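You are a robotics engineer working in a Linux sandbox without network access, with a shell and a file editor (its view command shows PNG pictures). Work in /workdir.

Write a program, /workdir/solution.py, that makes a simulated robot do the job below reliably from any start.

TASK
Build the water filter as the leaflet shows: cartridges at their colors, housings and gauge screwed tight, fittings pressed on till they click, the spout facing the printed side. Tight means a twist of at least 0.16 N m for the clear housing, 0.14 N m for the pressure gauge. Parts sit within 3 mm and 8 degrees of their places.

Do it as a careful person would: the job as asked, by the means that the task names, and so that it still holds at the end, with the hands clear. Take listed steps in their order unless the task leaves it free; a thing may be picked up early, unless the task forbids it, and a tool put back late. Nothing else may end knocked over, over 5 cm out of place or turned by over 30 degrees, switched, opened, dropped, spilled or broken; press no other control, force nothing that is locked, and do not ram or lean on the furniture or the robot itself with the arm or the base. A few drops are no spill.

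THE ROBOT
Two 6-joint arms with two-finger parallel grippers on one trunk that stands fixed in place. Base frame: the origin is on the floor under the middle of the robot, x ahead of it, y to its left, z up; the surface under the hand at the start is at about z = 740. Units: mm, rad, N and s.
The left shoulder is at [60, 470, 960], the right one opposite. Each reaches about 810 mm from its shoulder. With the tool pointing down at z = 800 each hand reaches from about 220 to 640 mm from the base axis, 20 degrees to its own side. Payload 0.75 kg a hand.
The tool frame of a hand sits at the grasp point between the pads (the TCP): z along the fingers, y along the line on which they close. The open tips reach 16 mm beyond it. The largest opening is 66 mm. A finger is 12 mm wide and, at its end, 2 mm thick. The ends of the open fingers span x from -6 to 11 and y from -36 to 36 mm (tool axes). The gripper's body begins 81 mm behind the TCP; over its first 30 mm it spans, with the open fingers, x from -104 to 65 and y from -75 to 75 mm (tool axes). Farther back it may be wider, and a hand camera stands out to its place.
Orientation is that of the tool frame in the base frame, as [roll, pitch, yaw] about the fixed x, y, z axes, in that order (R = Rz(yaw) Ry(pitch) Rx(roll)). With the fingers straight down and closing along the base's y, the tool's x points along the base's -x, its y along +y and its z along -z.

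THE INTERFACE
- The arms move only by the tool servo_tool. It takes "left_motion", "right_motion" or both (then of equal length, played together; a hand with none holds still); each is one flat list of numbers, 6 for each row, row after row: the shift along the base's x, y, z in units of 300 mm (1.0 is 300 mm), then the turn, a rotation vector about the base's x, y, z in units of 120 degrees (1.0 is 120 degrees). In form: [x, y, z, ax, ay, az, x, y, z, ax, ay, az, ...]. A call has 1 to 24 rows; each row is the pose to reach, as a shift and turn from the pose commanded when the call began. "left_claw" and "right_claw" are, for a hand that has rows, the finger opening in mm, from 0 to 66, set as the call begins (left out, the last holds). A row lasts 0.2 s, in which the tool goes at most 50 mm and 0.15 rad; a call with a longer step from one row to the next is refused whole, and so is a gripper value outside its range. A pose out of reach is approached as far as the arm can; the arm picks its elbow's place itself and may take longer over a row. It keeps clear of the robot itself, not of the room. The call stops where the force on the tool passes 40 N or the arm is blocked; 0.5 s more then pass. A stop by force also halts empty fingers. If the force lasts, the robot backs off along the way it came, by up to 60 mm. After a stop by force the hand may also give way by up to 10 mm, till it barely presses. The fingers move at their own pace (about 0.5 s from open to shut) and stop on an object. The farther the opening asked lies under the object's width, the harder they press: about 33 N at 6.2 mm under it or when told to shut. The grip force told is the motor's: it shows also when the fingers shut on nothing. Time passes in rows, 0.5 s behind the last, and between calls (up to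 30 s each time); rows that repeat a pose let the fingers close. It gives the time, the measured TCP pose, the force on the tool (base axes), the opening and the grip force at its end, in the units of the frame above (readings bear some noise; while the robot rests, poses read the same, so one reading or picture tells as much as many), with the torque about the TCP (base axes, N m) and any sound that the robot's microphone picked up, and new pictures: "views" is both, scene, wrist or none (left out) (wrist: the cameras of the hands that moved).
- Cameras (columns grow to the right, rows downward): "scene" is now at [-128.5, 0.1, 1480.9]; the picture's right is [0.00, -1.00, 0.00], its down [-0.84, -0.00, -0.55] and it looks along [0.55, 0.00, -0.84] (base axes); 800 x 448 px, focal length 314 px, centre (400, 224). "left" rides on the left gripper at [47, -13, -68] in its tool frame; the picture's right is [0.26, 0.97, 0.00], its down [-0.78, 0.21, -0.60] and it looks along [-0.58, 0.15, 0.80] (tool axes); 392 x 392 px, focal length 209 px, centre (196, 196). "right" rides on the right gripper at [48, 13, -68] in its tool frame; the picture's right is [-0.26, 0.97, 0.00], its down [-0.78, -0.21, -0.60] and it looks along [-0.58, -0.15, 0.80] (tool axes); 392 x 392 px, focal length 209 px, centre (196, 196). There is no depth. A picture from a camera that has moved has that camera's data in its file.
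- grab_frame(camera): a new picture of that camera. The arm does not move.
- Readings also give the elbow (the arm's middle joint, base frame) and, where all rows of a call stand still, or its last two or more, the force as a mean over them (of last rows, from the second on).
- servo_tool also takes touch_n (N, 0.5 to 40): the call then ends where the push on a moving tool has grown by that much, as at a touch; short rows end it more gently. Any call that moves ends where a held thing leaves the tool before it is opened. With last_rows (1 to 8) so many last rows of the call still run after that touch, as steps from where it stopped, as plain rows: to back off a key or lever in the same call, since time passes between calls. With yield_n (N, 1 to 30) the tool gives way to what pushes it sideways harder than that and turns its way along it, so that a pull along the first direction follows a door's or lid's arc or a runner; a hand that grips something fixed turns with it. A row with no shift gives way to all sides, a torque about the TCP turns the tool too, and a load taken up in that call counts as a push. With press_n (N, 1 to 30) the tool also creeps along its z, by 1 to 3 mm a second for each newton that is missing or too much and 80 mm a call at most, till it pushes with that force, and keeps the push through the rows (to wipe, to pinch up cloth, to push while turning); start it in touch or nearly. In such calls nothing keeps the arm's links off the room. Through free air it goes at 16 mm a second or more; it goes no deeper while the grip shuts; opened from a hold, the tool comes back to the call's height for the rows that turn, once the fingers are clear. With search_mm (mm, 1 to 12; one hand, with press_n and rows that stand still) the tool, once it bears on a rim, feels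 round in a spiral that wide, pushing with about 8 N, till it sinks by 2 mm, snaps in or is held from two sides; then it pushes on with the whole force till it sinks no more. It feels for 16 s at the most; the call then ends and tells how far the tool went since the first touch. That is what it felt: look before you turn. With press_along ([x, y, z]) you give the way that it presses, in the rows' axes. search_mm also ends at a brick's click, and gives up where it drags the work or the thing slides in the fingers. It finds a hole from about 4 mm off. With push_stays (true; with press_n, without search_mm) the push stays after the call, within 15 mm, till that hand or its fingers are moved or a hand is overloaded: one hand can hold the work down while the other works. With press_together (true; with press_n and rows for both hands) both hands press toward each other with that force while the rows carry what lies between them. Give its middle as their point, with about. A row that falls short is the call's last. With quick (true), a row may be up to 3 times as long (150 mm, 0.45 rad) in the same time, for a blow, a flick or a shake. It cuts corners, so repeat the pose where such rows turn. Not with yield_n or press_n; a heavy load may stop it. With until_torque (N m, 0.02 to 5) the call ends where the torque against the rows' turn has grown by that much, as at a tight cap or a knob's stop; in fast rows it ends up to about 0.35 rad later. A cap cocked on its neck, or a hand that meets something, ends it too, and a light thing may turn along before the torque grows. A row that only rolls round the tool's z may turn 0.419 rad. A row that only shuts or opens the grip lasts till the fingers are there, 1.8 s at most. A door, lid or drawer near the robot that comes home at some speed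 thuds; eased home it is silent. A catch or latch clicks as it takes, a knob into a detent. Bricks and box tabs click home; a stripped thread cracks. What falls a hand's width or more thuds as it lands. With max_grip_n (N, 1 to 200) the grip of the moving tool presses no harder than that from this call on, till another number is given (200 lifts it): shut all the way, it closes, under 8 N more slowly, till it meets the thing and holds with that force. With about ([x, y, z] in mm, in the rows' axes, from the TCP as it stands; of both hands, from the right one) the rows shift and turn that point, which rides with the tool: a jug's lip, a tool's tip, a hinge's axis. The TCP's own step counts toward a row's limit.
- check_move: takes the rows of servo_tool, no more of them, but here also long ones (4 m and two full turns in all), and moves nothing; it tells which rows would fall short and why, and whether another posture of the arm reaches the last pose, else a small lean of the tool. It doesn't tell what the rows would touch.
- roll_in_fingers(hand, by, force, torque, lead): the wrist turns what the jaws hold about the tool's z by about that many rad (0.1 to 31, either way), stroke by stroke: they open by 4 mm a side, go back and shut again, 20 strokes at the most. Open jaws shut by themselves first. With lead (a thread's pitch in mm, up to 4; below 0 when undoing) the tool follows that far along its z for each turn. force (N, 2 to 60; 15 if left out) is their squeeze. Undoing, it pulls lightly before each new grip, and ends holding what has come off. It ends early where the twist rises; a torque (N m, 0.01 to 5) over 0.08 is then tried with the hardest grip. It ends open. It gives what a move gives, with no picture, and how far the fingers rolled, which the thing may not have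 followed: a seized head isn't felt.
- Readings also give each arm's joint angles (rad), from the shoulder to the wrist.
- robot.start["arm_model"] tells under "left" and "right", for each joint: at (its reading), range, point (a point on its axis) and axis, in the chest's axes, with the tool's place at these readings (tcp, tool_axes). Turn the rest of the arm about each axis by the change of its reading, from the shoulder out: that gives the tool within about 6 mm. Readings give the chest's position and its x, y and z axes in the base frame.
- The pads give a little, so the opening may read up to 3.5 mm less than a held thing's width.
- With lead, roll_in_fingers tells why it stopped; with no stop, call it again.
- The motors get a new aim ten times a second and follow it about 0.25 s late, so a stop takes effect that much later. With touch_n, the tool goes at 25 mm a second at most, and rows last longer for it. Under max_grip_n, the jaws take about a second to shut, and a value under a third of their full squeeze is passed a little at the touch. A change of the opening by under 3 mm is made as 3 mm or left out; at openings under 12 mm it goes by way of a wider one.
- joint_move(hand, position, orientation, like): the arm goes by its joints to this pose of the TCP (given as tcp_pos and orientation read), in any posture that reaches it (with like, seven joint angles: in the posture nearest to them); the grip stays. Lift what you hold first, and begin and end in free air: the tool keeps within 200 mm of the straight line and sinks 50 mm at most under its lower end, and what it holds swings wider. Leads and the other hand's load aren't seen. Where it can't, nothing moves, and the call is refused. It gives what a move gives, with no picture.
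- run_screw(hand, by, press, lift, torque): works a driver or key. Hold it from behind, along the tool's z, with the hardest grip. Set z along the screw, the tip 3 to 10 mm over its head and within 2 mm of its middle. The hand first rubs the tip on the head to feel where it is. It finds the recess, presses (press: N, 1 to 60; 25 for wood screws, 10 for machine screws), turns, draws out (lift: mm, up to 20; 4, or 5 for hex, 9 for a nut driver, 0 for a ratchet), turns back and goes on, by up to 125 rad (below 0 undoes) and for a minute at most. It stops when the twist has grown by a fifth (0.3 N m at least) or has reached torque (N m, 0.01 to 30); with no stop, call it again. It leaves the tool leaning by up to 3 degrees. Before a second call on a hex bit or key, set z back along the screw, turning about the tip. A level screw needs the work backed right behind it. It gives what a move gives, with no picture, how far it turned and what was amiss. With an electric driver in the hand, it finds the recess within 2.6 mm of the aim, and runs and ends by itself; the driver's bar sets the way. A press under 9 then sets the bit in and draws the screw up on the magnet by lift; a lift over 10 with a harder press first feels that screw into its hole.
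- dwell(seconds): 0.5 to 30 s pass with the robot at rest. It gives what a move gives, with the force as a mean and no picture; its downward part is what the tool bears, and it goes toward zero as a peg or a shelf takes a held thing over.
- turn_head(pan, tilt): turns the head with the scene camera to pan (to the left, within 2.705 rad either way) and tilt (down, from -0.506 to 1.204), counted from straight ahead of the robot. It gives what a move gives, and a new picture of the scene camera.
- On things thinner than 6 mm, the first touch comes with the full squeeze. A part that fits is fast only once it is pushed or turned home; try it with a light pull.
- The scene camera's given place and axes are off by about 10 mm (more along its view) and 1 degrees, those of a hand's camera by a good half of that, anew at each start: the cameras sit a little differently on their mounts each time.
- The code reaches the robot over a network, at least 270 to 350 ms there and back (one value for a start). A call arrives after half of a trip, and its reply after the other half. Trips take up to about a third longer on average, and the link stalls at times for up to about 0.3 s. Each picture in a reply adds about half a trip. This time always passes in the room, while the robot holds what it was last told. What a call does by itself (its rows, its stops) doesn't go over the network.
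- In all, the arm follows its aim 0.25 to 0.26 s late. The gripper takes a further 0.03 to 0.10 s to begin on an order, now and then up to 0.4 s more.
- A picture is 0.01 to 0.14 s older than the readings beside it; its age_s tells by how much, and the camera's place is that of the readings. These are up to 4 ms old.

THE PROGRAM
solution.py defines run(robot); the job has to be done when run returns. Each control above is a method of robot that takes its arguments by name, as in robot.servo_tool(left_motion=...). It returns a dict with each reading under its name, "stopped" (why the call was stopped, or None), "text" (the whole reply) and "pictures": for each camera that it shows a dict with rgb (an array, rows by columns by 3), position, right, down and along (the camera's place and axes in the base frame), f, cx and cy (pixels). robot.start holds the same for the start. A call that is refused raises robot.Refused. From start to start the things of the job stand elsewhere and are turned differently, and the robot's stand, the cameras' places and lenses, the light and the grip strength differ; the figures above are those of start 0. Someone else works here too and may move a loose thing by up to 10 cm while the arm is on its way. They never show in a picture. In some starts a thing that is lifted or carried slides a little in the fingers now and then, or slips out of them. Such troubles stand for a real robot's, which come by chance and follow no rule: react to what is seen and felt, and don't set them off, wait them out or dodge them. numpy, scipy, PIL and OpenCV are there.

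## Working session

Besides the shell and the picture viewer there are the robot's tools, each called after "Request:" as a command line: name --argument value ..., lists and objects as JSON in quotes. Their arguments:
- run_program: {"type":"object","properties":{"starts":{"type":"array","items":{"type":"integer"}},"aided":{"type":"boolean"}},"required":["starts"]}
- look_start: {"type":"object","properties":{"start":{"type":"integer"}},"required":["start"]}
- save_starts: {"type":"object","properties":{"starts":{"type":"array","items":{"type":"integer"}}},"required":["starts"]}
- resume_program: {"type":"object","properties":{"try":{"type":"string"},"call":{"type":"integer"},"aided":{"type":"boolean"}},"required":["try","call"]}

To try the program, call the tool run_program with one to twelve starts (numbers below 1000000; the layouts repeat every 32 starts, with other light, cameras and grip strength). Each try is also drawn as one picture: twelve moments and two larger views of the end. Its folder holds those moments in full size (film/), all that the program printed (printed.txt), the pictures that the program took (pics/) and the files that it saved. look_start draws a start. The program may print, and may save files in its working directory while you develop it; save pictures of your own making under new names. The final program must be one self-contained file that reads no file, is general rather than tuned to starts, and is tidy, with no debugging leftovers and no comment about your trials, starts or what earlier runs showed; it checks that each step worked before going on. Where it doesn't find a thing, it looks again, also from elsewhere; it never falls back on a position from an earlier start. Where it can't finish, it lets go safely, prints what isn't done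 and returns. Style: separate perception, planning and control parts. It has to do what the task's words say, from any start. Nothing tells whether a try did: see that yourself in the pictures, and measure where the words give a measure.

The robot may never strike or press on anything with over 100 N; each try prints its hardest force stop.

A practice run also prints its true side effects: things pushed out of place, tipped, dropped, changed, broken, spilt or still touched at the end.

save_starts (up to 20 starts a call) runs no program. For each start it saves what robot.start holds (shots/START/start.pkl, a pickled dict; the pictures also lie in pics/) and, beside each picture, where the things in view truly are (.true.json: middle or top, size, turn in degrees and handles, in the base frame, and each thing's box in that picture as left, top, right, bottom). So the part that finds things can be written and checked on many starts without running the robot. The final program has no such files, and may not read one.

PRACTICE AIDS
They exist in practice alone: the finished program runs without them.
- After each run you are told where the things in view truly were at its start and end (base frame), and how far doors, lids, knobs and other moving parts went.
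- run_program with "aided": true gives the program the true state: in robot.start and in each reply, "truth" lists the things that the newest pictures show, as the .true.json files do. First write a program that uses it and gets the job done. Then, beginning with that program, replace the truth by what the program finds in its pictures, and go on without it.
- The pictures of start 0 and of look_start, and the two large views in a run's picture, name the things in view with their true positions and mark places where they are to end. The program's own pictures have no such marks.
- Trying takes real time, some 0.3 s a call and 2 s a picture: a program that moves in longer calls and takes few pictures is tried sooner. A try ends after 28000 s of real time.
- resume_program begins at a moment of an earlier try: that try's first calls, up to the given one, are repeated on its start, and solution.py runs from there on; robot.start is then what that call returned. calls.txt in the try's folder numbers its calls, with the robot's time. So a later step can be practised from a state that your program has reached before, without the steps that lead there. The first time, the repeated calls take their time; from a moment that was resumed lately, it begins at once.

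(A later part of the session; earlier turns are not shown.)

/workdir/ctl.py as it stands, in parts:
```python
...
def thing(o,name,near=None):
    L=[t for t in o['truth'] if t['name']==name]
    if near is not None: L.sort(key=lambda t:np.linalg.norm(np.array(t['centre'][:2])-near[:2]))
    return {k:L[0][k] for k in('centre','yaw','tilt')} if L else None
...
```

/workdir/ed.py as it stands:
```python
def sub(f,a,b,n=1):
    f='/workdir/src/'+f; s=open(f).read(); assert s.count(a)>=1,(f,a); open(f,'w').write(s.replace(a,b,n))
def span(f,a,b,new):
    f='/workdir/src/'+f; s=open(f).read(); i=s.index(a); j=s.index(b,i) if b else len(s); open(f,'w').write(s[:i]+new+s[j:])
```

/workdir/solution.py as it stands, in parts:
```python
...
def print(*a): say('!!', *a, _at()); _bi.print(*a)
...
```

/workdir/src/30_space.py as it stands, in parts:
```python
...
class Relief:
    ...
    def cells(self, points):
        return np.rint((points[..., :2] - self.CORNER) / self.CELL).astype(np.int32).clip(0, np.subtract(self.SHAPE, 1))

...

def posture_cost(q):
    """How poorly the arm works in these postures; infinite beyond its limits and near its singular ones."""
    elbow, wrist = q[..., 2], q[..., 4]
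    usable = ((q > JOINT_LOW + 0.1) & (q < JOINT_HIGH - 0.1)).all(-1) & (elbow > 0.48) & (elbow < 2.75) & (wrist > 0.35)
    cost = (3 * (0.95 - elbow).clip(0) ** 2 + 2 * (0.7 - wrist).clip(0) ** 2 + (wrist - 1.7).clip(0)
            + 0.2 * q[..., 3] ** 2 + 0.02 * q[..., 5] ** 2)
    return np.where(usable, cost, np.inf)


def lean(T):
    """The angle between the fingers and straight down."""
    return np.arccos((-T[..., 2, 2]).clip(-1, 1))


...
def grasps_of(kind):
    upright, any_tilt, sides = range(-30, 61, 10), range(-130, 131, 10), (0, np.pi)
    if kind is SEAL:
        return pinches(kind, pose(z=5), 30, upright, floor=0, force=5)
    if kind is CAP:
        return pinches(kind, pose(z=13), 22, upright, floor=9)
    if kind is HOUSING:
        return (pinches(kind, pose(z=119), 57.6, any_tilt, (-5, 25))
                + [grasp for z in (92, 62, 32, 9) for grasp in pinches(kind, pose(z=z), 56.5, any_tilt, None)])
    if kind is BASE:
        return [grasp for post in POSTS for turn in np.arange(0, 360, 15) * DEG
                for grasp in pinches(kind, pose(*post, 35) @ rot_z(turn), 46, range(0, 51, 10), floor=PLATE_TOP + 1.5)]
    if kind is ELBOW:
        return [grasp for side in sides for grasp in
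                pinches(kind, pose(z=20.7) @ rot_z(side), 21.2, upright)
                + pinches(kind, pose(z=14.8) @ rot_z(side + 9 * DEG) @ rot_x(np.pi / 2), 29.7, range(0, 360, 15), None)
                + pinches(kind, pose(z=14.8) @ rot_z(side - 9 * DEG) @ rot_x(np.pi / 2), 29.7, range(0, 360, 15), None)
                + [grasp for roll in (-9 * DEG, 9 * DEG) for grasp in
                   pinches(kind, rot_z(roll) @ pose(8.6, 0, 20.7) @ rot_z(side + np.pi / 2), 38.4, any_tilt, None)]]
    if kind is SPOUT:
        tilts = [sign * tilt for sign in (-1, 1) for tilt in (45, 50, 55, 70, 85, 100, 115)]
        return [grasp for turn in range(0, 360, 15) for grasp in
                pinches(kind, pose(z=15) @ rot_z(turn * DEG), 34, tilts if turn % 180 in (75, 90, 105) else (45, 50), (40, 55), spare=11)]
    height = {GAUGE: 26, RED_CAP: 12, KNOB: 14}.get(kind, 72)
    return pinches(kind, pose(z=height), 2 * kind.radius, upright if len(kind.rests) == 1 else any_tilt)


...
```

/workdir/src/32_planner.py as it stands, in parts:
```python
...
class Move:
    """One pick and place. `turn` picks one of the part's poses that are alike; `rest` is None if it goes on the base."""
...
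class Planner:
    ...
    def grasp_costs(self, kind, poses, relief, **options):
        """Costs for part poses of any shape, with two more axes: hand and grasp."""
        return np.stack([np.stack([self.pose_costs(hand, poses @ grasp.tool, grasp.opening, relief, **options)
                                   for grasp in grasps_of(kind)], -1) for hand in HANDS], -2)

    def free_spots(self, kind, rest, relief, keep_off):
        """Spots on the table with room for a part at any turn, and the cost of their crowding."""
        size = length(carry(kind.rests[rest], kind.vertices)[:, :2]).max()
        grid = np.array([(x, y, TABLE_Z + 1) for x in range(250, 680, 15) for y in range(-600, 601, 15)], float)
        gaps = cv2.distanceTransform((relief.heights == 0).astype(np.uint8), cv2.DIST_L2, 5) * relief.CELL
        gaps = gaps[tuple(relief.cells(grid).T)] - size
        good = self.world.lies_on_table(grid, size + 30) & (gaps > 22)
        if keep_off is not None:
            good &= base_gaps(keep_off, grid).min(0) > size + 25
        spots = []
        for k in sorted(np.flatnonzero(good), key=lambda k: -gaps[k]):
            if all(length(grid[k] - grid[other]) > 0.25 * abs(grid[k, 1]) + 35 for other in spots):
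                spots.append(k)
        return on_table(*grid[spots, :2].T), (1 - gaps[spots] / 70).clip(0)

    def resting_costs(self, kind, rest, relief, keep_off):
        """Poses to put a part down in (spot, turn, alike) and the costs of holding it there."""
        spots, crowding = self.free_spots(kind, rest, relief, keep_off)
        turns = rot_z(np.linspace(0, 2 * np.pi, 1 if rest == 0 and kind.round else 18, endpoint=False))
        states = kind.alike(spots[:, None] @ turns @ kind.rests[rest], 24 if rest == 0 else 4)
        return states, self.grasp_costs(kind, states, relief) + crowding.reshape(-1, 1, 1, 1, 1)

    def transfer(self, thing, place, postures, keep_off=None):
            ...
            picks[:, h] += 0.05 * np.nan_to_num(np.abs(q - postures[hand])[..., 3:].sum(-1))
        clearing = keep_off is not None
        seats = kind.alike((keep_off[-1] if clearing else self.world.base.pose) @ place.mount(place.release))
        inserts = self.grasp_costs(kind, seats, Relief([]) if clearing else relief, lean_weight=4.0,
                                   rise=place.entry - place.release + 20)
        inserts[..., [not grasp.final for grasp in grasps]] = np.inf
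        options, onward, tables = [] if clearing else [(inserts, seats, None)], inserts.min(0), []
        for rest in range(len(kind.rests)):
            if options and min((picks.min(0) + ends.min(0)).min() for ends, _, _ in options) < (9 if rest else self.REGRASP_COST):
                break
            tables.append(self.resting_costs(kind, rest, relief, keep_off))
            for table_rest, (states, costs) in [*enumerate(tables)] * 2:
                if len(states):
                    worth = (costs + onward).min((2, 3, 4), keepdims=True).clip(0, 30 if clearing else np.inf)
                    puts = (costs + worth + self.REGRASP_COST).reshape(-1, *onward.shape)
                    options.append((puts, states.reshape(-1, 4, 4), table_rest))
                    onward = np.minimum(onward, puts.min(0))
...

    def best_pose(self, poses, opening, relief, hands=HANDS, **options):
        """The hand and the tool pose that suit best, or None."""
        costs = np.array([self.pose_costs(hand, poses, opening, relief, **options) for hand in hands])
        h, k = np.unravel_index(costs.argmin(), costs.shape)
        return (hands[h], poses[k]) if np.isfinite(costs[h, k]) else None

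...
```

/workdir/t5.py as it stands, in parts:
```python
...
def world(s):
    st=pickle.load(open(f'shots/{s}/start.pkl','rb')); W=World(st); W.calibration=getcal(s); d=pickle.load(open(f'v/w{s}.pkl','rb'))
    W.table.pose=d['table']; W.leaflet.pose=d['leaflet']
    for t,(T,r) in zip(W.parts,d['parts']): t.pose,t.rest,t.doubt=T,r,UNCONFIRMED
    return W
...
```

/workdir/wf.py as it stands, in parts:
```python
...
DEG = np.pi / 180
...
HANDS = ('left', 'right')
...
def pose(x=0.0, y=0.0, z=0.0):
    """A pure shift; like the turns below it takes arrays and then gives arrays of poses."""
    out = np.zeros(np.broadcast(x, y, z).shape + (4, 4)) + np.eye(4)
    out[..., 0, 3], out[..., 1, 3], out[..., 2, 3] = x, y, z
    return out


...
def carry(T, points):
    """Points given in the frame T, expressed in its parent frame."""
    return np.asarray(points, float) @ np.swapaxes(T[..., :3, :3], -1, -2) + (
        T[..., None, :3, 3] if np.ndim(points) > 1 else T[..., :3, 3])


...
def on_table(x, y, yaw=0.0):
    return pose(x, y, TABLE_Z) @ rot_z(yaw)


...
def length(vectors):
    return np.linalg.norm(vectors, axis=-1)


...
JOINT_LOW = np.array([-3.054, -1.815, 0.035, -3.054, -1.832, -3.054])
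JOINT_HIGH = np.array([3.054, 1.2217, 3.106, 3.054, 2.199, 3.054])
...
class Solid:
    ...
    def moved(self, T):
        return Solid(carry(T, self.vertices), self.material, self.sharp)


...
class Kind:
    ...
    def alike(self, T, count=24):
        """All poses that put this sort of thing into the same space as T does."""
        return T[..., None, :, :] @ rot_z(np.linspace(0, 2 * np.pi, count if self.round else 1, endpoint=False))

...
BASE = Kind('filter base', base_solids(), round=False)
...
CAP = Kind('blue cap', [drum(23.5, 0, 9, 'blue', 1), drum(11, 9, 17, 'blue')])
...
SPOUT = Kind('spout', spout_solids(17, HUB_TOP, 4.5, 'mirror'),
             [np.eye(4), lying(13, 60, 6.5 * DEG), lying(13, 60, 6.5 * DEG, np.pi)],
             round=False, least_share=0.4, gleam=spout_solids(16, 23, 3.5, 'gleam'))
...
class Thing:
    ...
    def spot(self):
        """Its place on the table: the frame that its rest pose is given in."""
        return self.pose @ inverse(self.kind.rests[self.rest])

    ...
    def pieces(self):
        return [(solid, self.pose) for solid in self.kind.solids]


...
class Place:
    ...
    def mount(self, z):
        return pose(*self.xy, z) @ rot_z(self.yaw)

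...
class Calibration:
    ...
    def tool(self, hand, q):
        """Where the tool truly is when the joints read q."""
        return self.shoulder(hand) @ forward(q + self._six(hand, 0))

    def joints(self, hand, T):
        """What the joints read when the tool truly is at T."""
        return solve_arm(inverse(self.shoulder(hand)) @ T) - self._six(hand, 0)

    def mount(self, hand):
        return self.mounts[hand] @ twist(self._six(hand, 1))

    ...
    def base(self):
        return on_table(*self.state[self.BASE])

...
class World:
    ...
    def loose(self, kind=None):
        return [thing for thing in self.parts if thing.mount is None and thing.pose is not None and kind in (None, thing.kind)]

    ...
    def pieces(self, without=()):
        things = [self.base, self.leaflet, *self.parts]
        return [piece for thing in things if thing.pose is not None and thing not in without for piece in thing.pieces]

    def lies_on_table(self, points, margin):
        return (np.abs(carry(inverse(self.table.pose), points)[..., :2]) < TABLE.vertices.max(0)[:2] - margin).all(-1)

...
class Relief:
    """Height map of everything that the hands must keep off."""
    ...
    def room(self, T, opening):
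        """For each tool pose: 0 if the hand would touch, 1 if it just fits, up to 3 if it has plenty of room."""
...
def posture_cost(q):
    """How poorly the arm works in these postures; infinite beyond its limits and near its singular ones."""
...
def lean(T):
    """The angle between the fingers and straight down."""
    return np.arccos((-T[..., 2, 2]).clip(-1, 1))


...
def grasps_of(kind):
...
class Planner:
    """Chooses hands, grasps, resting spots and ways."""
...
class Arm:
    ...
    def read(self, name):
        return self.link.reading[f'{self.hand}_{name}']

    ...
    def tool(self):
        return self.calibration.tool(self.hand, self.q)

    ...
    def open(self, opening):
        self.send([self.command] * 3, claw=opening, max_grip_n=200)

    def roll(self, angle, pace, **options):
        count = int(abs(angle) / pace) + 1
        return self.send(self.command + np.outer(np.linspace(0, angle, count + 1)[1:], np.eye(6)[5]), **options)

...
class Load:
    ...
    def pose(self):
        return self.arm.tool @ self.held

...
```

```bash
cd /workdir; cat dbg.txt; cat x_only.py; cat build.py; cat t9.py; cat t17.py; cat dv.py; cat ed.py; cat sp.py
```

```text
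# ---------------- DEBUG TAIL
import pickle as _pk, time as _tm, traceback as _tb, os as _os, builtins as _bi
np.set_printoptions(precision=1, suppress=True, linewidth=200)
_OUT = None
def say(*a): _bi.print(*a, file=_OUT, flush=True)
_NAMES = {'blue cap': 'blue centering cap', 'spout': 'chrome spout'}
_S = dict(job=None, n=0, truth=[], pic=0, t0=0)
def _truth(kind, p):
    T = [t for t in _S['truth'] if t['name'] == _NAMES.get(kind.name, kind.name)]
    return min(T, key=lambda t: length(np.array(t['centre']) - p)) if T else None
def _terr(kind, T):
    c = carry(T, (0, 0, kind.height / 2)); t = _truth(kind, c)
    if t is None or length(np.array(t['centre']) - c) > 60: return 'notruth'
    return 'est-true %s tilt %s/%.0f' % (c - t['centre'] - _S.get('off', 0), t.get('tilt'), np.arccos(np.clip(T[2, 2], -1, 1)) / DEG)
def _wrap(cls, name, after=None, before=None):
    f = getattr(cls, name)
    def g(*a, **k):
        if before: before(*a, **k)
        r = f(*a, **k)
        if after: after(r, *a, **k)
        return r
    setattr(cls, name, staticmethod(g) if isinstance(cls.__dict__[name], staticmethod) else g)
def _state():
    w = _S['job'].world; c = w.calibration
    return dict(cal=(c.state.copy(), c.covariance.copy(), c.mounts), table=w.table.pose, leaflet=w.leaflet.pose, base=w.base.pose,
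                parts=[(t.pose, t.rest, t.doubt, None if t.mount is None else t.mount.copy()) for t in w.parts], wood=dict(w.wood))
def _call(r, link, control, **k):
    _S['n'] += 1
    if r.get('truth'): _S['truth'] = r['truth']
    if r.get('heard'): say('      heard', r['heard'])
    if r.get('stopped'): say('      STOP', r['stopped'][:90])
    if 'out of reach' in r['text']: say('      REACH', [l for l in r['text'].split('\n') if 'out of reach' in l])
    if r.get('pictures') and _S['job']:
        _S['pic'] += 1; _pk.dump((r, _state()), open('p%03d.pkl' % _S['pic'], 'wb'))
_wrap(Link, 'call', _call)
def _at(): return '[%d p%d %.0fs]' % (_S['n'], _S['pic'], _tm.time() - _S['t0'])
def _fs(f): return 'FAIL' if f is None else 'share %.2f n%d' % (f.share, f.points)
_wrap(World, 'refine', lambda r, w, v, t, rad: say('    refine p%d' % _S['pic'], t.kind.name, 'r%.0f' % rad, _fs(r), t.spot[:2, 3], 'rest', t.rest, _terr(t.kind, t.pose)))
_wrap(World, 'measure', lambda r, w, v, t, c, **k: say('    measure p%d' % _S['pic'], t.kind.name, _fs(r), '' if r is None else '%s %s' % (between(t.pose, r.pose) / np.repeat((1, DEG), 3), _terr(t.kind, r.pose))))
_wrap(World, 'measure_held', lambda r, w, v, t, c: say('    held p%d' % _S['pic'], t.kind.name, _fs(r), '' if r is None else '%s %s' % (between(t.pose, r.pose) / np.repeat((1, DEG), 3), _terr(t.kind, r.pose))))
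def _ob(w, *a, **k): _S['b'] = w.calibration.base
def _oa(r, w, v, *a, **k):
    t = _truth(BASE, w.base.pose[:3, 3]); b = w.base.pose
    if r and t and length(v.camera[:3, 3] - b[:3, 3]) < 500: _S['off'] = np.r_[b[:2, 3] - t['centre'][:2], 0]
    if not _S.get('quiet'): say('    base p%d' % _S['pic'], _fs(_S.get('fit')) if r else 'FAIL ' + _fs(_S.get('fit')), 'moved', between(_S['b'], b)[[0, 1, 5]] / (1, 1, DEG), '' if t is None else 'est-true %s %.1f' % (b[:2, 3] - t['centre'][:2], wrapped(heading(b) - t['yaw'] * DEG) / DEG))
_wrap(World, 'observe_base', _oa, _ob)
_wrap(View, 'fit', lambda r, *a, **k: _S.update(fit=r))
_wrap(World, 'calibrate', lambda r, *a: (_S.update(quiet=0), say('  calibrated', r, _at())), lambda *a: _S.update(quiet=1))
def _db(w, *a): _S['miss'] = w.missing()
_wrap(World, 'discover', lambda r, w, *a: _S['miss'] and say('    discover p%d' % _S['pic'], [(t.kind.name, None if t.pose is None else t.spot[:2, 3].round().tolist()) for t in _S['miss']] if len(_S['miss']) < 9 else [t.kind.name for t in w.missing()]), _db)
def _mv(j, t, m):
    T = t.pose @ m.turn @ m.grasp.tool
    say('  pick', t.kind.name, m.hand, 'cost %.1f' % m.cost, 'grasp', grasps_of(t.kind).index(m.grasp), 'w', m.grasp.width, 'lean %.0f>%.0f' % (lean(T) / DEG, lean(m.target @ m.grasp.tool) / DEG), 'to', m.target[:2, 3], 'rest', m.rest, _at())
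_wrap(Job, 'pick', None, _mv)
_wrap(Job, 'close_on', lambda r, j, a, T, g: say('    gripped w %.1f err' % a.width, a.error(T, PAD) / np.repeat((1, DEG), 3), 'q', (a.q / DEG).round(), _at()))
def _snap(j, p):
    say('STEP', p, 'part' if p.part else '', _at())
    _pk.dump((_state(), [(None if q.part is None else j.world.parts.index(q.part), q.done) for q in j.places], {h: (a.command, a.bias, a.drag) for h, a in j.arms.items()}), open('s%d.pkl' % _S['n'], 'wb'))
_wrap(Job, 'advance', None, _snap)
_wrap(Job, 'drag', lambda r, j, way, h, g: say('    dragged', between(way[-1], j.world.base.pose) / np.repeat((1, DEG), 3), _at()), lambda j, way, h, g: say('  drag', h, way[0][:2, 3], way[-1][:2, 3], 'turn %.0f' % (wrapped(heading(way[-1]) - heading(way[0])) / DEG), 'lean %.0f' % (lean(g.tool) / DEG), _at()))
_wrap(Arm, 'enter', lambda r, a, T, p, *d: say('    enter left %.1f' % r, a.error(T, p) / np.repeat((1, DEG), 3), 'F %.1f' % a.bearing(), 'q', (a.q / DEG).round(), _at()))
_wrap(Arm, 'glide', lambda r, a, T, p, *x: say('    glide left %.1f' % r, a.error(T, p) / np.repeat((1, DEG), 3), 'F %.1f' % a.bearing(), _at()))
_wrap(Job, 'press', lambda r, j, a, p, m: say('    press', r, 'dz %.1f F %.1f' % (a.tool[2, 3] - _S['z'], a.bearing()), _at()), lambda j, a, p, m: _S.update(z=a.tool[2, 3]))
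_wrap(Job, 'tighten', lambda r, a: say('    tighten', r, 'tw %.2f' % a.twisting(), 'M', a.read('wrist_torque')[2], 'turn %.1f' % ((a.q[5] - _S['z']) / DEG), 'total %.2f' % (_S.pop('roll', 0) / 2 / np.pi), _at()), lambda a: _S.update(z=a.q[5]))
_wrap(Arm, 'roll', lambda r, a, ang, *x, **k: k and _S.update(roll=_S.get('roll', 0) + a.q[5] - _S['q6']), lambda a, *x, **k: _S.update(q6=a.q[5]))
def print(*a): say('!!', *a, _at()); _bi.print(*a)
def run(robot):
    global _OUT
    _OUT = open('t.txt', 'w'); _S['t0'] = _tm.time()
    try:
        job = _S['job'] = Job(robot)
        SETUP(job)
        job.run()
    except Exception:
        say(_tb.format_exc()); _bi.print('CRASH')
def SETUP(job): pass

ONLY = [SPOUT]
def SETUP(job):
    adv = job.advance
    job.advance = lambda place: place.kind not in ONLY or adv(place)
import glob,sys
src=''.join(open(f).read() for f in sorted(glob.glob('/workdir/src/*.py')))
open('/workdir/wf.py','w').write(src)
if 'final' in sys.argv: open('/workdir/solution.py','w').write(src)
if 'dbg' in sys.argv: open('/workdir/solution.py','w').write(src+open('/workdir/dbg.txt').read()+''.join(open(f).read() for f in sys.argv[2:]))
from t5 import *
def fill(W,s):
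    L=data(s)
    for th in W.parts:
        if th.pose is None:
            T=[t for l in L[2:] for t in l['o']['truth'] if t['name']=={'spout':'chrome spout'}.get(th.kind.name,NAMES.get(th.kind.name,th.kind.name))]
            for t in T:
                if all(o.pose is None or length(o.spot[:2,3]-t['centre'][:2])>25 for o in W.parts):
                    th.rest=min(1,len(th.kind.rests)-1); th.pose=on_table(*t['centre'][:2],t['yaw']*DEG)@th.kind.rests[th.rest]; break
def do(W,P,th,pl,post,keep=None):
    out=[]
    for n in range(5):
        t=time.time(); m=P.transfer(th,pl,post,keep); t=time.time()-t
        if m is None: out.append('NONE'); return out,False
        src=th.pose@m.turn@m.grasp.tool
        rel=P.relief(th); a=W.calibration.joints(m.hand,src); b=W.calibration.joints(m.hand,raised(m.target@m.grasp.tool,20 if m.rest is not None else pl.entry-pl.release+15))
        lk=P.lookout(m.hand,src,th,P.relief())
        r1=P.route(m.hand,post[m.hand],a if lk is None else lk,P.relief(),66); r2=P.route(m.hand,a,b,rel,m.grasp.width,carry(inverse(m.grasp.tool),th.kind.skin))
        out.append('%s c%.1f z%d lean%d>%d r%s %s%s%s(%.0fs)'%(m.hand[0],m.cost,carry(m.grasp.tool,PAD)[2],lean(src)/DEG,lean(m.target@m.grasp.tool)/DEG,m.rest,'' if lk is not None else 'NOLOOK ','' if r1 is not None else 'NOR1 ','' if r2 is not None else 'NOR2 ',t))
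        th.pose=m.target
        if m.rest is None:
            th.mount=pl.mount(PLATE_TOP if pl.fixing else pl.lodge); W.move_base(0,0); pl.part=th; pl.done=True
            if pl.fixing=='screw':
                h,op=SCREW_GRIPS[th.kind]; f=P.screwing(carry(W.base.pose,(*pl.xy,h)),op,P.relief(th))
                out.append('NOSCREW' if f is None else 'screw %s %d'%(f[0][0],(f[2]-f[1])/DEG))
            return out,True
        th.rest=m.rest
        if keep is not None: return out,True
    return out,False
def sim(s):
    W=world(s); W.move_base(0,0); fill(W,s); P=Planner(W); places=leaflet_steps(); post=PARKED
    b=W.calibration.base; print('start',s,'base',b[:2,3],round(heading(b)/DEG),'cost',P.base_costs(b[None],places))
    for k in range(4):
        t=time.time(); opts=P.base_drags(places); t=time.time()-t; ok=False
        for way,bl in opts:
            g=P.base_grasp(way,bl)
            if g is None: continue
            print('  drag',g[0],carry(g[1].tool,PAD)[0].round(),way[-1][:2,3],round(heading(way[-1])/DEG),'cost',P.base_costs(way[-1:],places),[x.kind.name for x in bl],'%.1fs'%t)
            for th in bl: print('     ',th.kind.name,do(W,P,th,[p for p in places if p.kind is th.kind][0],post,way))
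            W.move_base(0,0,way[-1]); ok=True; break
        if not ok: break
    for pl in places:
        C=W.loose(pl.kind)
        if not C: print('  missing',pl.kind.name); continue
        o,ok=do(W,P,C[0],pl,post)
        if V or not ok or any('NO' in x for x in o) or pl.kind in(SPOUT,): print('  ',pl.kind.name.ljust(15),' | '.join(o),flush=True)
if __name__=='__main__':
    V=sys.argv[1]=='v'
    for s in sys.argv[2:]: sim(int(s))
from t9 import *
import t9
def why(W,P,th):
    out=[]
    for name,rel in(('all',P.relief(th)),('noleaf',P.relief(th,W.leaflet)),('onlyleaf',Relief(W.leaflet.pieces)),('none',Relief([]))):
        c=P.grasp_costs(th.kind,th.kind.alike(th.pose),rel); out.append('%s %d/%.1f'%(name,np.isfinite(c).sum(),c.min()))
    print('    WHY',th.kind.name,th.spot[:2,3],round(heading(th.spot)/DEG),'rest',th.rest,out,'leafx',carry(inverse(W.leaflet.pose),th.spot[:3,3])[:2])
od=t9.do
def do(W,P,th,pl,post,keep=None):
    if th.kind is SPOUT: print('    spout at',th.spot[:2,3],round(heading(th.spot)/DEG),'rest',th.rest)
    o,ok=od(W,P,th,pl,post,keep)
    if not ok: why(W,P,th)
    return o,ok
t9.do=do; t9.V=False
for s in sys.argv[1:]: t9.sim(int(s))
import os,pickle,glob,time,sys
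os.system('python3 /workdir/build.py')
from wf import *
np.set_printoptions(precision=2,suppress=True,linewidth=170)
def data(s): return pickle.load(open(glob.glob(f'/workdir/runs/02[34]_start{s}/log.pkl')[0],'rb'))
def campose(p): return frame(np.array([p['right'],p['down'],p['along']]).T,p['position'])
def tr(L,name): return [t for t in L[2]['o']['truth'] if t['name']==name]
def draw(view,items,z=2,rot=False,txt=''):
    "items: (solids,T,others)"
    im=cv2.resize(view.image[:,:,::-1].clip(0,255).astype(np.uint8),None,fx=z,fy=z,interpolation=cv2.INTER_CUBIC)
    for solids,T,oth in items:
        P,px,n,st=view.outline(solids,T,oth)
        if not len(P): continue
        d,c=view.edge_offsets(px,n,st,2.5)
        for p,g in zip(px,(abs(d)<1)&(c>.2)): cv2.circle(im,tuple(int(round(v)) for v in (p+.5)*z-.5),1 if z>1.4 else 0,(0,255,0) if g else (0,0,255),-1)
    if rot: im=im[::-1,::-1].copy()
    cv2.putText(im,txt,(4,14),0,.45,(0,255,255)); return im
def sheet(ims,cols,out='/workdir/v/a.png'):
    ims=list(ims)
    while len(ims)%cols: ims.append(np.zeros_like(ims[0]))
    cv2.imwrite(out,np.vstack([np.hstack(ims[i:i+cols]) for i in range(0,len(ims),cols)]))
def getcal(s):
    cal=Calibration.__new__(Calibration); cal.state,cal.covariance,cal.mounts=pickle.load(open('/workdir/cals.pkl','rb'))[s]; return cal
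def sview(cal,L):
    p=L[2]['o']['pictures']['scene']; v=View(p,cal.scene_camera(p))
    v.wood=np.median(v.colours[v.mask([(box((350,700),(-450,450),(739,740),'wood'),np.eye(4))])],0); return v
def restore(st):
    W=World.__new__(World); c=W.calibration=Calibration.__new__(Calibration); c.state,c.covariance,c.mounts=st['cal']
    W.table=Thing(TABLE,st['table']); W.leaflet=Thing(LEAFLET,st['leaflet']); W.base=Thing(BASE,st['base']); W.refuted=[]; W.wood=st['wood']
    W.parts=[Thing(k,*p) for k,p in zip(PARTS,st['parts'])]; return W
def rundir(r): return glob.glob('/workdir/runs/%s'%(r if '_' in str(r) else '%03d_*'%int(r)))[0]
def pic(r,n):
    o,st=pickle.load(open(rundir(r)+'/p%03d.pkl'%n,'rb')); W=restore(st); return W,W.view(o,list(o['pictures'])[0]),o
def snap(r,n):
    st,pl,a=pickle.load(open(rundir(r)+'/s%d.pkl'%n,'rb')); W=restore(st); P=leaflet_steps()
    for p,(i,d) in zip(P,pl): p.part,p.done=None if i is None else W.parts[i],d
    return W,P
def park(h): return PARKED[h]
def sub(f,a,b,n=1):
    f='/workdir/src/'+f; s=open(f).read(); assert s.count(a)>=1,(f,a); open(f,'w').write(s.replace(a,b,n))
def span(f,a,b,new):
    f='/workdir/src/'+f; s=open(f).read(); i=s.index(a); j=s.index(b,i) if b else len(s); open(f,'w').write(s[:i]+new+s[j:])
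# show pictures: sp.py run cols zoom n...
from dv import *
r=sys.argv[1]; z=float(sys.argv[3]); ims=[]
for n in sys.argv[4:]:
    W,v,o=pic(r,int(n.rstrip('o'))); ims.append(draw(v,[(t.kind.solids,t.pose,W.pieces([t])+v.screens) for t in W.parts+[W.base] if t.pose is not None and n[-1]=='o'],z,rot=v.size[0]<500,txt=n))
sheet(ims,int(sys.argv[2]))
```

```bash
cd /workdir; python3 - <<'E'
from ed import *
sub('30_space.py',"upright, any_tilt, sides = range(-30, 61, 10),","upright, any_tilt, sides = (-50, -45, -40, -35, *range(-30, 61, 10)),")
sub('32_planner.py',"return states, self.grasp_costs(kind, states, relief) + crowding.reshape(-1, 1, 1, 1, 1)",
"wobble = 8.0 * (kind is SPOUT and rest == 0)\n        return states, self.grasp_costs(kind, states, relief) + crowding.reshape(-1, 1, 1, 1, 1) + wobble")
E
cat t5.py | head -30; (timeout 550 python3 t17.py 1 2 9 10 > /tmp/a.txt 2>&1 &) ; sleep 2; timeout 550 python3 t17.py 3 7 12 5 > /tmp/b.txt 2>&1; sleep 20; cat /tmp/a.txt /tmp/b.txt | cut -c1-250
```

```text
from dv import *
NAMES={'blue cap':'blue centering cap'}
def world(s):
    st=pickle.load(open(f'shots/{s}/start.pkl','rb')); W=World(st); W.calibration=getcal(s); d=pickle.load(open(f'v/w{s}.pkl','rb'))
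    W.table.pose=d['table']; W.leaflet.pose=d['leaflet']
    for t,(T,r) in zip(W.parts,d['parts']): t.pose,t.rest,t.doubt=T,r,UNCONFIRMED
    return W
def samples(v,W,things,out,key):
    pcs=[(s,v.local(T)) for s,T in W.pieces()+v.screens+W.table.pieces]; rng=np.random.default_rng(0)
    for th in things:
        ys,xs=np.nonzero(v.mask(th.pieces)); 
        if not len(ys): continue
        i=rng.choice(len(ys),150); px=np.c_[xs[i],ys[i]].astype(float); e=1.5 if key=='hand' else .8
        H=np.array([v.first_hits(pcs,px+d) for d in((0,0),(e,0),(-e,0),(0,e),(0,-e))]); nm=np.array([s.material for s,_ in pcs]+['none'])
        for k in range(len(px)):
            if (nm[H[:,k]]==nm[H[0,k]]).all() and H[0,k]>=0 and pcs[H[0,k]][0] in th.kind.solids: out.setdefault((key,nm[H[0,k]],th.kind.name),[]).append(v.colours[ys[i[k]],xs[i[k]]]-v.wood)
if __name__=='__main__':
  out={}; rec=[]
  for s in map(int,sys.argv[2:]):
    W=world(s); L=data(s); t0=time.time(); woods=[]
    for l in L[3:]:
        v=W.view(l['o'],l['h']); ok=[]; woods.append(v.wood)
        for th in W.parts:
            if th.pose is None or length(v.camera[:3,3]-th.pose[:3,3])>420 or W.exposure(v,th)<.7: continue
            old=th.pose; f=W.refine(v,th,max(th.doubt,4)); d=length(v.camera[:3,3]-th.pose[:3,3])
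            rec.append((s,L.index(l) if 0 else [id(x) for x in L].index(id(l)),th.kind.name,d,None if f is None else f.share,th.pose,th.rest,W.parts.index(th)))
            if f is not None and f.share>.6: ok.append(th)
        samples(v,W,ok+[W.table,W.base],out,'hand')
    v=W.view(L[2]['o'],'scene'); ok=[]
    for th in W.parts:
start 1 base [474.52 -20.44] 90 cost [66.35]
  drag right 0.0 [374.52 -20.44] 90 cost [13.6] ['green flow knob', 'inlet elbow', 'rubber seal'] 2.0s
      green flow knob (['l c2.5 z14 lean0>0 r0 (0s)'], True)
      inlet elbow (['r c6.8 z20 lean30>59 r0 (1s)'], True)
      rubber seal (['r c2.8 z7 lean10>10 r0 (0s)'], True)
    WHY blue cap [619.49  15.04] 0 rest 0 ['all 0/inf', 'noleaf 0/inf', 'onlyleaf 0/inf', 'none 0/inf'] leafx [-115.53 -118.24]
   blue cap        NONE
    spout at [ 443.4  -357.82] 117 rest 1
   spout           r c50.1 z14 lean41>54 r0 (1s) | r c28.9 z15 lean45>45 r0 (1s) | l c5.6 z15 lean45>45 rNone (1s)
start 2 base [485.15  24.99] -12 cost [200.66]
  drag left 0.0 [394.79  37.36] 58 cost [9.85] ['inlet elbow', 'rubber seal'] 1.9s
      inlet elbow (['l c32.6 z20 lean0>0 r2 (1s)'], True)
      rubber seal (['l c2.6 z7 lean0>0 r0 (0s)'], True)
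    WHY clear housing [ 706.77 -162.3 ] 140 rest 1 ['all 0/inf', 'noleaf 0/inf', 'onlyleaf 0/inf', 'none 0/inf'] leafx [ -18.82 -299.21]
   clear housing   NONE
    WHY clear housing [ 706.77 -162.3 ] 140 rest 1 ['all 0/inf', 'noleaf 0/inf', 'onlyleaf 0/inf', 'none 0/inf'] leafx [ -18.82 -299.21]
   clear housing   NONE
    spout at [ 459.02 -296.01] 45 rest 1
    WHY spout [ 459.02 -296.01] 45 rest 1 ['all 20/0.0', 'noleaf 20/0.0', 'onlyleaf 25/0.0', 'none 25/0.0'] leafx [-271.19 -423.97]
   spout           NONE
start 9 base [498.96  -8.32] -176 cost [225.84]
  drag left 0.0 [388.62 120.69] 84 cost [17.22] ['blue cap'] 2.6s
      blue cap (['l c2.6 z16 lean0>0 r0 (0s)'], True)
    WHY inlet elbow [ 688.23 -178.15] -72 rest 1 ['all 0/inf', 'noleaf 0/inf', 'onlyleaf 0/inf', 'none 0/inf'] leafx [ -41.19 -205.86]
   inlet elbow     NONE
  missing spout
start 10 base [442.68   0.31] 106 cost [64.36]
  drag left 0.0 [381.43  61.2 ] 66 cost [12.5] [] 1.9s
    WHY blue cap [606.9  -25.14] 0 rest 0 ['all 0/inf', 'noleaf 0/inf', 'onlyleaf 1/1.8', 'none 1/1.8'] leafx [-76.06  97.08]
   blue cap        NONE
    spout at [ 399.1 -427. ] 180 rest 1
   spout           r c52.3 z14 lean41>54 r0 NOR2 (1s) | l c27.4 z15 lean45>45 r0 (1s) | l c5.4 z15 lean45>45 rNone (1s)
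start 3 base [426.57 -39.67] 175 cost [142.67]
  drag right 0.0 [349.83  20.79] 65 cost [6.72] ['blue cap', 'inlet elbow'] 2.8s
      blue cap (['l c2.9 z16 lean9>9 r0 (0s)'], True)
      inlet elbow (['r c5.5 z20 lean50>40 r0 (1s)'], True)
    spout at [ 359.31 -402.6 ] -126 rest 1
   spout           r c16.7 z15 lean23>23 r1 (1s) | l c11.6 z15 lean23>23 r1 (1s) | l c7.0 z14 lean41>54 rNone (1s)
start 7 base [407.11  -3.07] -90 cost [37.81]
  drag right 0.0 [367.11 -43.07] -90 cost [14.64] ['clear housing'] 2.4s
      clear housing (['r c10.1 z92 lean30>59 r0 (1s)'], True)
    WHY rubber seal [210. -20.] -129 rest 0 ['all 0/inf', 'noleaf 0/inf', 'onlyleaf 25/0.9', 'none 25/0.9'] leafx [-390.67  -66.51]
   rubber seal     NONE
    spout at [ 441.35 -430.38] 72 rest 1
   spout           r c7.5 z14 lean41>54 rNone (1s)
start 12 base [460.23  54.56] -90 cost [70.65]
  drag left 0.0 [422. 185.] -70 cost [13.7] ['orange cartridge'] 2.3s
      orange cartridge (['l c2.5 z72 lean0>0 r0 (0s)'], True)
    spout at [ 326.42 -441.79] -108 rest 1
   spout           r c7.4 z14 lean41>54 rNone (1s)
start 5 base [494.54 155.95] 88 cost [48.71]
  drag left 0.0 [474.26 280.82] 98 cost [6.06] ['blue cap'] 2.3s
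      blue cap (['l c2.6 z16 lean0>0 r0 (0s)'], True)
    spout at [ 356.63 -332.83] -135 rest 1
   spout           r c9.7 z15 lean3>3 r1 (2s) | l c7.3 z14 lean41>54 rNone (1s)
```

```bash
cd /workdir; cat > t19.py <<'E'
from t9 import *
W=world(1); P=Planner(W)
for th in W.loose(CAP):
    if th.pose[0,3]>600:
        for g in grasps_of(CAP):
            T=CAP.alike(th.pose)@g.tool
            for h in HANDS:
                q=W.calibration.joints(h,T); ok=np.isfinite(q).all(1)
                if ok.any():
                    k=np.flatnonzero(ok)[np.abs(q[ok,3]).argmin()]
                    print(h,round(lean(T[k])/DEG),g.tool[2,0].round(2),q[k],posture_cost(q[k]),Relief([]).room(T[k:k+1],g.opening))
E
python3 t19.py
```

```text
left 50 0.77 [-0.47  1.24  0.71  0.87  1.44  1.15] inf [0]
left 45 0.71 [-0.45  1.19  0.76  0.8   1.39  1.17] inf [2]
left 40 0.64 [ 0.05  1.32  0.45 -0.64  1.58 -1.21] inf [3]
left 35 0.57 [-0.16  0.72  1.66 -0.38  0.13 -2.67] inf [3]
left 30 0.5 [-0.17  0.73  1.59 -0.16  0.27 -2.89] inf [3]
left 20 0.34 [-0.17  0.79  1.41 -0.04  0.56 -3.01] inf [3]
left 10 0.17 [-0.18  0.88  1.19 -0.    0.87 -3.05] inf [3]
left 0 -0.0 [-0.19  1.02  0.9   0.02  1.2   2.69] 0.15256874167919854 [3]
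left 10 -0.17 [-0.18  0.9   1.14 -0.    0.9   0.09] 0.00016758110798766198 [3]
left 20 -0.34 [-0.17  0.8   1.38 -0.04  0.59  0.13] 0.025231022434707095 [3]
left 30 -0.5 [-0.17  0.74  1.56 -0.15  0.29  0.23] inf [3]
left 40 -0.64 [ 0.04  1.29  0.5  -0.64  1.56  1.93] inf [3]
left 50 -0.77 [-0.46  1.22  0.73  0.87  1.44 -1.99] inf [3]
left 60 -0.87 [-0.5   1.33  0.61  1.02  1.54 -2.01] inf [2]
left 50 0.77 [-0.66  1.12  0.95 -0.46  0.19 -2.61] inf [0]
right 50 0.77 [0.7  1.21 0.78 0.22 0.27 2.93] inf [0]
left 45 0.71 [-0.67  1.15  0.85 -0.23  0.34 -2.83] inf [2]
right 45 0.71 [0.71 1.25 0.64 0.12 0.45 3.04] inf [2]
left 40 0.64 [-0.67  1.19  0.71 -0.14  0.51 -2.93] inf [3]
right 40 0.64 [0.71 1.35 0.39 0.06 0.68 3.1 ] inf [3]
left 35 0.57 [-0.67  1.28  0.49 -0.08  0.73 -2.98] inf [3]
left 40 -0.64 [-0.67  1.22  0.64 -0.13  0.56  0.2 ] inf [3]
left 50 -0.77 [-0.67  1.13  0.92 -0.4   0.21  0.48] inf [3]
right 50 -0.77 [ 0.7   1.22  0.73  0.2   0.3  -0.18] inf [3]
left 60 -0.87 [-0.89  1.4   0.47  1.14  0.8  -1.51] inf [2]
right 60 -0.87 [ 0.55  1.49  0.28  1.    0.75 -1.23] inf [2]
```

```bash
cd /workdir; python3 - <<'E'
from ed import *
span('30_space.py',"def posture_cost(q):","def lean(T):",'''def posture_cost(q):
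    """How poorly the arm works in these postures; infinite beyond its limits and near its singular ones."""
    shoulder, elbow, wrist = q[..., 1], q[..., 2], q[..., 4]
    usable = ((q > JOINT_LOW + 0.1) & (q < JOINT_HIGH - (0.1, 0.025, 0.35, 0.1, 0.1, 0.1))).all(-1) & (elbow > 0.48) & (wrist > 0.33)
    cost = (3 * (0.95 - elbow).clip(0) ** 2 + 2 * (0.7 - wrist).clip(0) ** 2 + (wrist - 1.7).clip(0)
            + 15 * (shoulder - 1.1).clip(0) + 0.2 * q[..., 3] ** 2 + 0.02 * q[..., 5] ** 2)
    return np.where(usable, cost, np.inf)


''')
span('32_planner.py',"    def free_spots(","    def best_pose(",'''    def free_spots(self, kind, rest, relief):
        """Spots on the table with room for a part, spread out and at all turns, and the cost of their crowding."""
        outline = carry(kind.rests[rest], kind.vertices).astype(np.float32)
        outline = outline[ConvexHull(outline[:, :2]).vertices]
        outline = np.linspace(outline, np.roll(outline, 1, 0), 4, endpoint=False).reshape(-1, 3)
        outline = outline[np.unique(np.round(outline[:, :2] / 15), axis=0, return_index=True)[1]]
        grid = np.array(list(product(np.arange(250, 680, 15.0), np.arange(-600, 601, 15.0))))
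        gaps = cv2.distanceTransform((relief.heights == 0).astype(np.uint8), cv2.DIST_L2, 5) * relief.CELL
        spots, rooms = [], []
        for yaw in np.linspace(0, 2 * np.pi, 1 if rest == 0 and kind.round else 18, endpoint=False):
            points = carry(on_table(*grid.T, yaw), np.vstack([outline, outline / 2]))
            room = gaps[tuple(np.moveaxis(relief.cells(points), -1, 0))].min(1) * self.world.lies_on_table(points, 30).all(1)
            while room.max() > 22:
                x, y = grid[room.argmax()]
                spots.append(on_table(x, y, yaw))
                rooms.append(room.max())
                room[length(grid - (x, y)) < 0.25 * abs(y) + 35] = 0
        return np.reshape(spots, (-1, 4, 4)), (1 - np.array(rooms) / 70).clip(0)

    def resting_costs(self, kind, rest, relief, reserved):
        """Poses to put a part down in (spot, alike) and the costs of holding it there."""
        spots, crowding = self.free_spots(kind, rest, reserved)
        states = kind.alike(spots @ kind.rests[rest], 24 if rest == 0 else 4)
        wobble = 8.0 * (kind is SPOUT and rest == 0)
        return states, self.grasp_costs(kind, states, relief) + crowding.reshape(-1, 1, 1, 1) + wobble

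    def transfer(self, thing, place, postures, keep_off=()):
        """The first move of the cheapest way to get a part to its place, by way of the table where that is better.

        With `keep_off` (pieces that mark an area) the part is to be put down outside that area instead.
        """
        kind, grasps, relief = thing.kind, grasps_of(thing.kind), self.relief(thing)
        turns = kind.alike(np.eye(4))
        picks = self.grasp_costs(kind, thing.pose @ turns, relief)
        if np.isinf(picks).all():
            return None
        for h, hand in enumerate(HANDS):
            q = self.calibration.joints(hand, thing.pose @ turns[:, None] @ np.array([grasp.tool for grasp in grasps]))
            picks[:, h] += 0.05 * np.nan_to_num(np.abs(q - postures[hand])[..., 3:].sum(-1))
        seats = kind.alike(self.goal_base @ place.mount(place.release))
        inserts = self.grasp_costs(kind, seats, Relief([]) if keep_off else relief, lean_weight=4.0,
                                   rise=place.entry - place.release + 20)
        inserts[..., [not grasp.final for grasp in grasps]] = np.inf
        options, onward, tables = [] if keep_off else [(inserts, seats, None)], inserts.min(0), []
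        reserved = Relief([*self.world.pieces([thing]), *keep_off]) if keep_off else relief
        for rest in range(len(kind.rests)):
            if options and min((picks.min(0) + ends.min(0)).min() for ends, _, _ in options) < (9 if rest else self.REGRASP_COST):
                break
            tables.append(self.resting_costs(kind, rest, relief, reserved))
            for table_rest, (states, costs) in [*enumerate(tables)] * 3:
                if len(states):
                    worth = (costs + onward).min((1, 2, 3), keepdims=True).clip(0, 30 if keep_off else np.inf)
                    puts = (costs + worth + self.REGRASP_COST).reshape(-1, *onward.shape)
                    options.append((puts.min(0), states.reshape(-1, 4, 4)[puts.argmin(0)], table_rest))
                    onward = np.minimum(onward, puts.min(0))
        best = None
        for ends, targets, rest in options:
            totals = picks.min(0) + ends
            h, g = np.unravel_index(totals.argmin(), totals.shape)
            if totals[h, g] < (np.inf if best is None else best.cost):
                best = Move(HANDS[h], grasps[g], turns[picks[:, h, g].argmin()], targets[h, g], rest, totals[h, g])
        return best

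    def obstacle(self, thing):
        """A loose part whose removal would let a hand get at the thing, or help to; None if there is none."""
        near = sorted((other for other in self.world.loose() if other is not thing),
                      key=lambda other: length(other.pose[:2, 3] - thing.pose[:2, 3]))[:6]
        for count in range(1, len(near) + 1):
            if np.isfinite(self.grasp_costs(thing.kind, thing.kind.alike(thing.pose), self.relief(thing, *near[:count]))).any():
                return near[count - 1]
        return None

''')
sub('32_planner.py',"options, onward, tables = [] if keep_off else [(inserts, seats, None)], inserts.min(0), []","options, onward, tables = [] if keep_off else [(inserts.min(0), seats[inserts.argmin(0)], None)], inserts.min(0), []")
sub('32_planner.py',"min((picks.min(0) + ends.min(0)).min() for","min((picks.min(0) + ends).min() for")
sub('32_planner.py',"seats = kind.alike(self.goal_base @ place.mount(place.release))","seats = kind.alike((self.world.base.pose if base is None else base) @ place.mount(place.release))")
sub('32_planner.py',"def transfer(self, thing, place, postures, keep_off=()):","def transfer(self, thing, place, postures, keep_off=(), base=None):")
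sub('32_planner.py','''        With `keep_off` (pieces that mark an area) the part is to be put down outside that area instead.
''','''        With `keep_off` (pieces that mark an area) the part is to be put down outside that area instead;
        `base` is where the base will stand, if it is going to be moved.
''')
E
python3 - <<'E'
s=open('/workdir/t9.py').read()
s=s.replace("m=P.transfer(th,pl,post,keep);","m=P.transfer(th,pl,post,*(() if keep is None else ([(BASE.solids[0],T) for T in keep],keep[-1])));")
open('/workdir/t9.py','w').write(s)
s=open('/workdir/t17.py').read()
s=s.replace("'leafx',","'obst',(lambda o:o and (o.kind.name,o.spot[:2,3]))(P.obstacle(th)),'leafx',")
open('/workdir/t17.py','w').write(s)
E
python3 build.py; (timeout 550 python3 t17.py 1 2 9 10 > /tmp/a.txt 2>&1 &) ; sleep 2; timeout 550 python3 t17.py 3 7 12 5 > /tmp/b.txt 2>&1; sleep 25; cat /tmp/a.txt /tmp/b.txt | cut -c1-250
```

```text
start 1 base [474.52 -20.44] 90 cost [66.35]
  drag right 0.0 [374.52 -20.44] 90 cost [13.6] ['green flow knob', 'inlet elbow', 'rubber seal'] 2.3s
      green flow knob (['l c2.5 z14 lean0>0 r0 (0s)'], True)
      inlet elbow (['r c6.8 z20 lean30>59 r0 (1s)'], True)
      rubber seal (['r c2.8 z7 lean10>10 r0 (0s)'], True)
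    spout at [ 443.4  -357.82] 117 rest 1
   spout           r c15.9 z15 lean15>15 r1 (2s) | l c10.3 z15 lean18>18 r1 (2s) | l c7.3 z14 lean41>54 rNone (1s)
start 2 base [485.15  24.99] -12 cost [200.66]
  drag left 0.0 [394.79  37.36] 58 cost [9.85] ['inlet elbow', 'rubber seal'] 2.1s
      inlet elbow (['l c9.6 z20 lean0>0 r2 (3s)'], True)
      rubber seal (['l c2.6 z7 lean0>0 r0 (0s)'], True)
    spout at [ 459.02 -296.01] 45 rest 1
   spout           r c17.1 z15 lean15>15 r1 (2s) | l c10.8 z15 lean18>18 r1 (2s) | l c7.2 z14 lean41>54 rNone (1s)
start 9 base [498.96  -8.32] -176 cost [225.84]
  drag left 0.0 [388.62 120.69] 84 cost [17.22] ['blue cap'] 2.7s
      blue cap (['l c2.6 z16 lean0>0 r0 (0s)'], True)
    WHY inlet elbow [ 688.23 -178.15] -72 rest 1 ['all 0/inf', 'noleaf 0/inf', 'onlyleaf 2/1.2', 'none 2/1.2'] obst ('clear housing', array([ 551.17, -211.58])) leafx [ -41.19 -205.86]
   inlet elbow     NONE
  missing spout
start 10 base [442.68   0.31] 106 cost [64.36]
  drag left 0.0 [381.43  61.2 ] 66 cost [12.5] [] 2.2s
    WHY blue cap [606.9  -25.14] 0 rest 0 ['all 0/inf', 'noleaf 0/inf', 'onlyleaf 15/1.2', 'none 15/1.2'] obst ('clear housing', array([ 601.25, -140.84])) leafx [-76.06  97.08]
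   blue cap        NONE
    spout at [ 399.1 -427. ] 180 rest 1
   spout           r c13.4 z15 lean15>15 r1 (2s) | l c8.6 z14 lean43>54 rNone (1s)
start 3 base [426.57 -39.67] 175 cost [142.67]
  drag right 0.0 [349.83  20.79] 65 cost [6.72] ['blue cap', 'inlet elbow'] 3.1s
      blue cap (['l c2.9 z16 lean9>9 r0 (0s)'], True)
      inlet elbow (['r c5.5 z20 lean50>40 r0 (1s)'], True)
    spout at [ 359.31 -402.6 ] -126 rest 1
   spout           r c12.9 z15 lean18>18 r1 (2s) | l c8.5 z14 lean43>54 rNone (1s)
start 7 base [407.11  -3.07] -90 cost [37.81]
  drag right 0.0 [367.11 -43.07] -90 cost [14.64] ['clear housing'] 2.6s
      clear housing (['r c7.8 z119 lean30>59 r0 NOLOOK (1s)'], True)
    WHY rubber seal [210. -20.] -129 rest 0 ['all 0/inf', 'noleaf 0/inf', 'onlyleaf 30/0.9', 'none 30/0.9'] obst None leafx [-390.67  -66.51]
   rubber seal     NONE
    spout at [ 441.35 -430.38] 72 rest 1
   spout           r c7.5 z14 lean41>54 rNone (1s)
start 12 base [460.23  54.56] -90 cost [70.65]
  drag left 0.0 [422. 185.] -70 cost [13.7] ['orange cartridge'] 2.2s
      orange cartridge (['l c2.5 z72 lean0>0 r0 (0s)'], True)
    spout at [ 326.42 -441.79] -108 rest 1
   spout           r c7.4 z14 lean41>54 rNone (1s)
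start 5 base [494.54 155.95] 88 cost [48.71]
  drag left 0.0 [474.26 280.82] 98 cost [6.06] ['blue cap'] 2.3s
      blue cap (['l c2.6 z16 lean0>0 r0 (0s)'], True)
    spout at [ 356.63 -332.83] -135 rest 1
   spout           r c9.7 z15 lean3>3 r1 (2s) | l c7.3 z14 lean41>54 rNone (1s)
```

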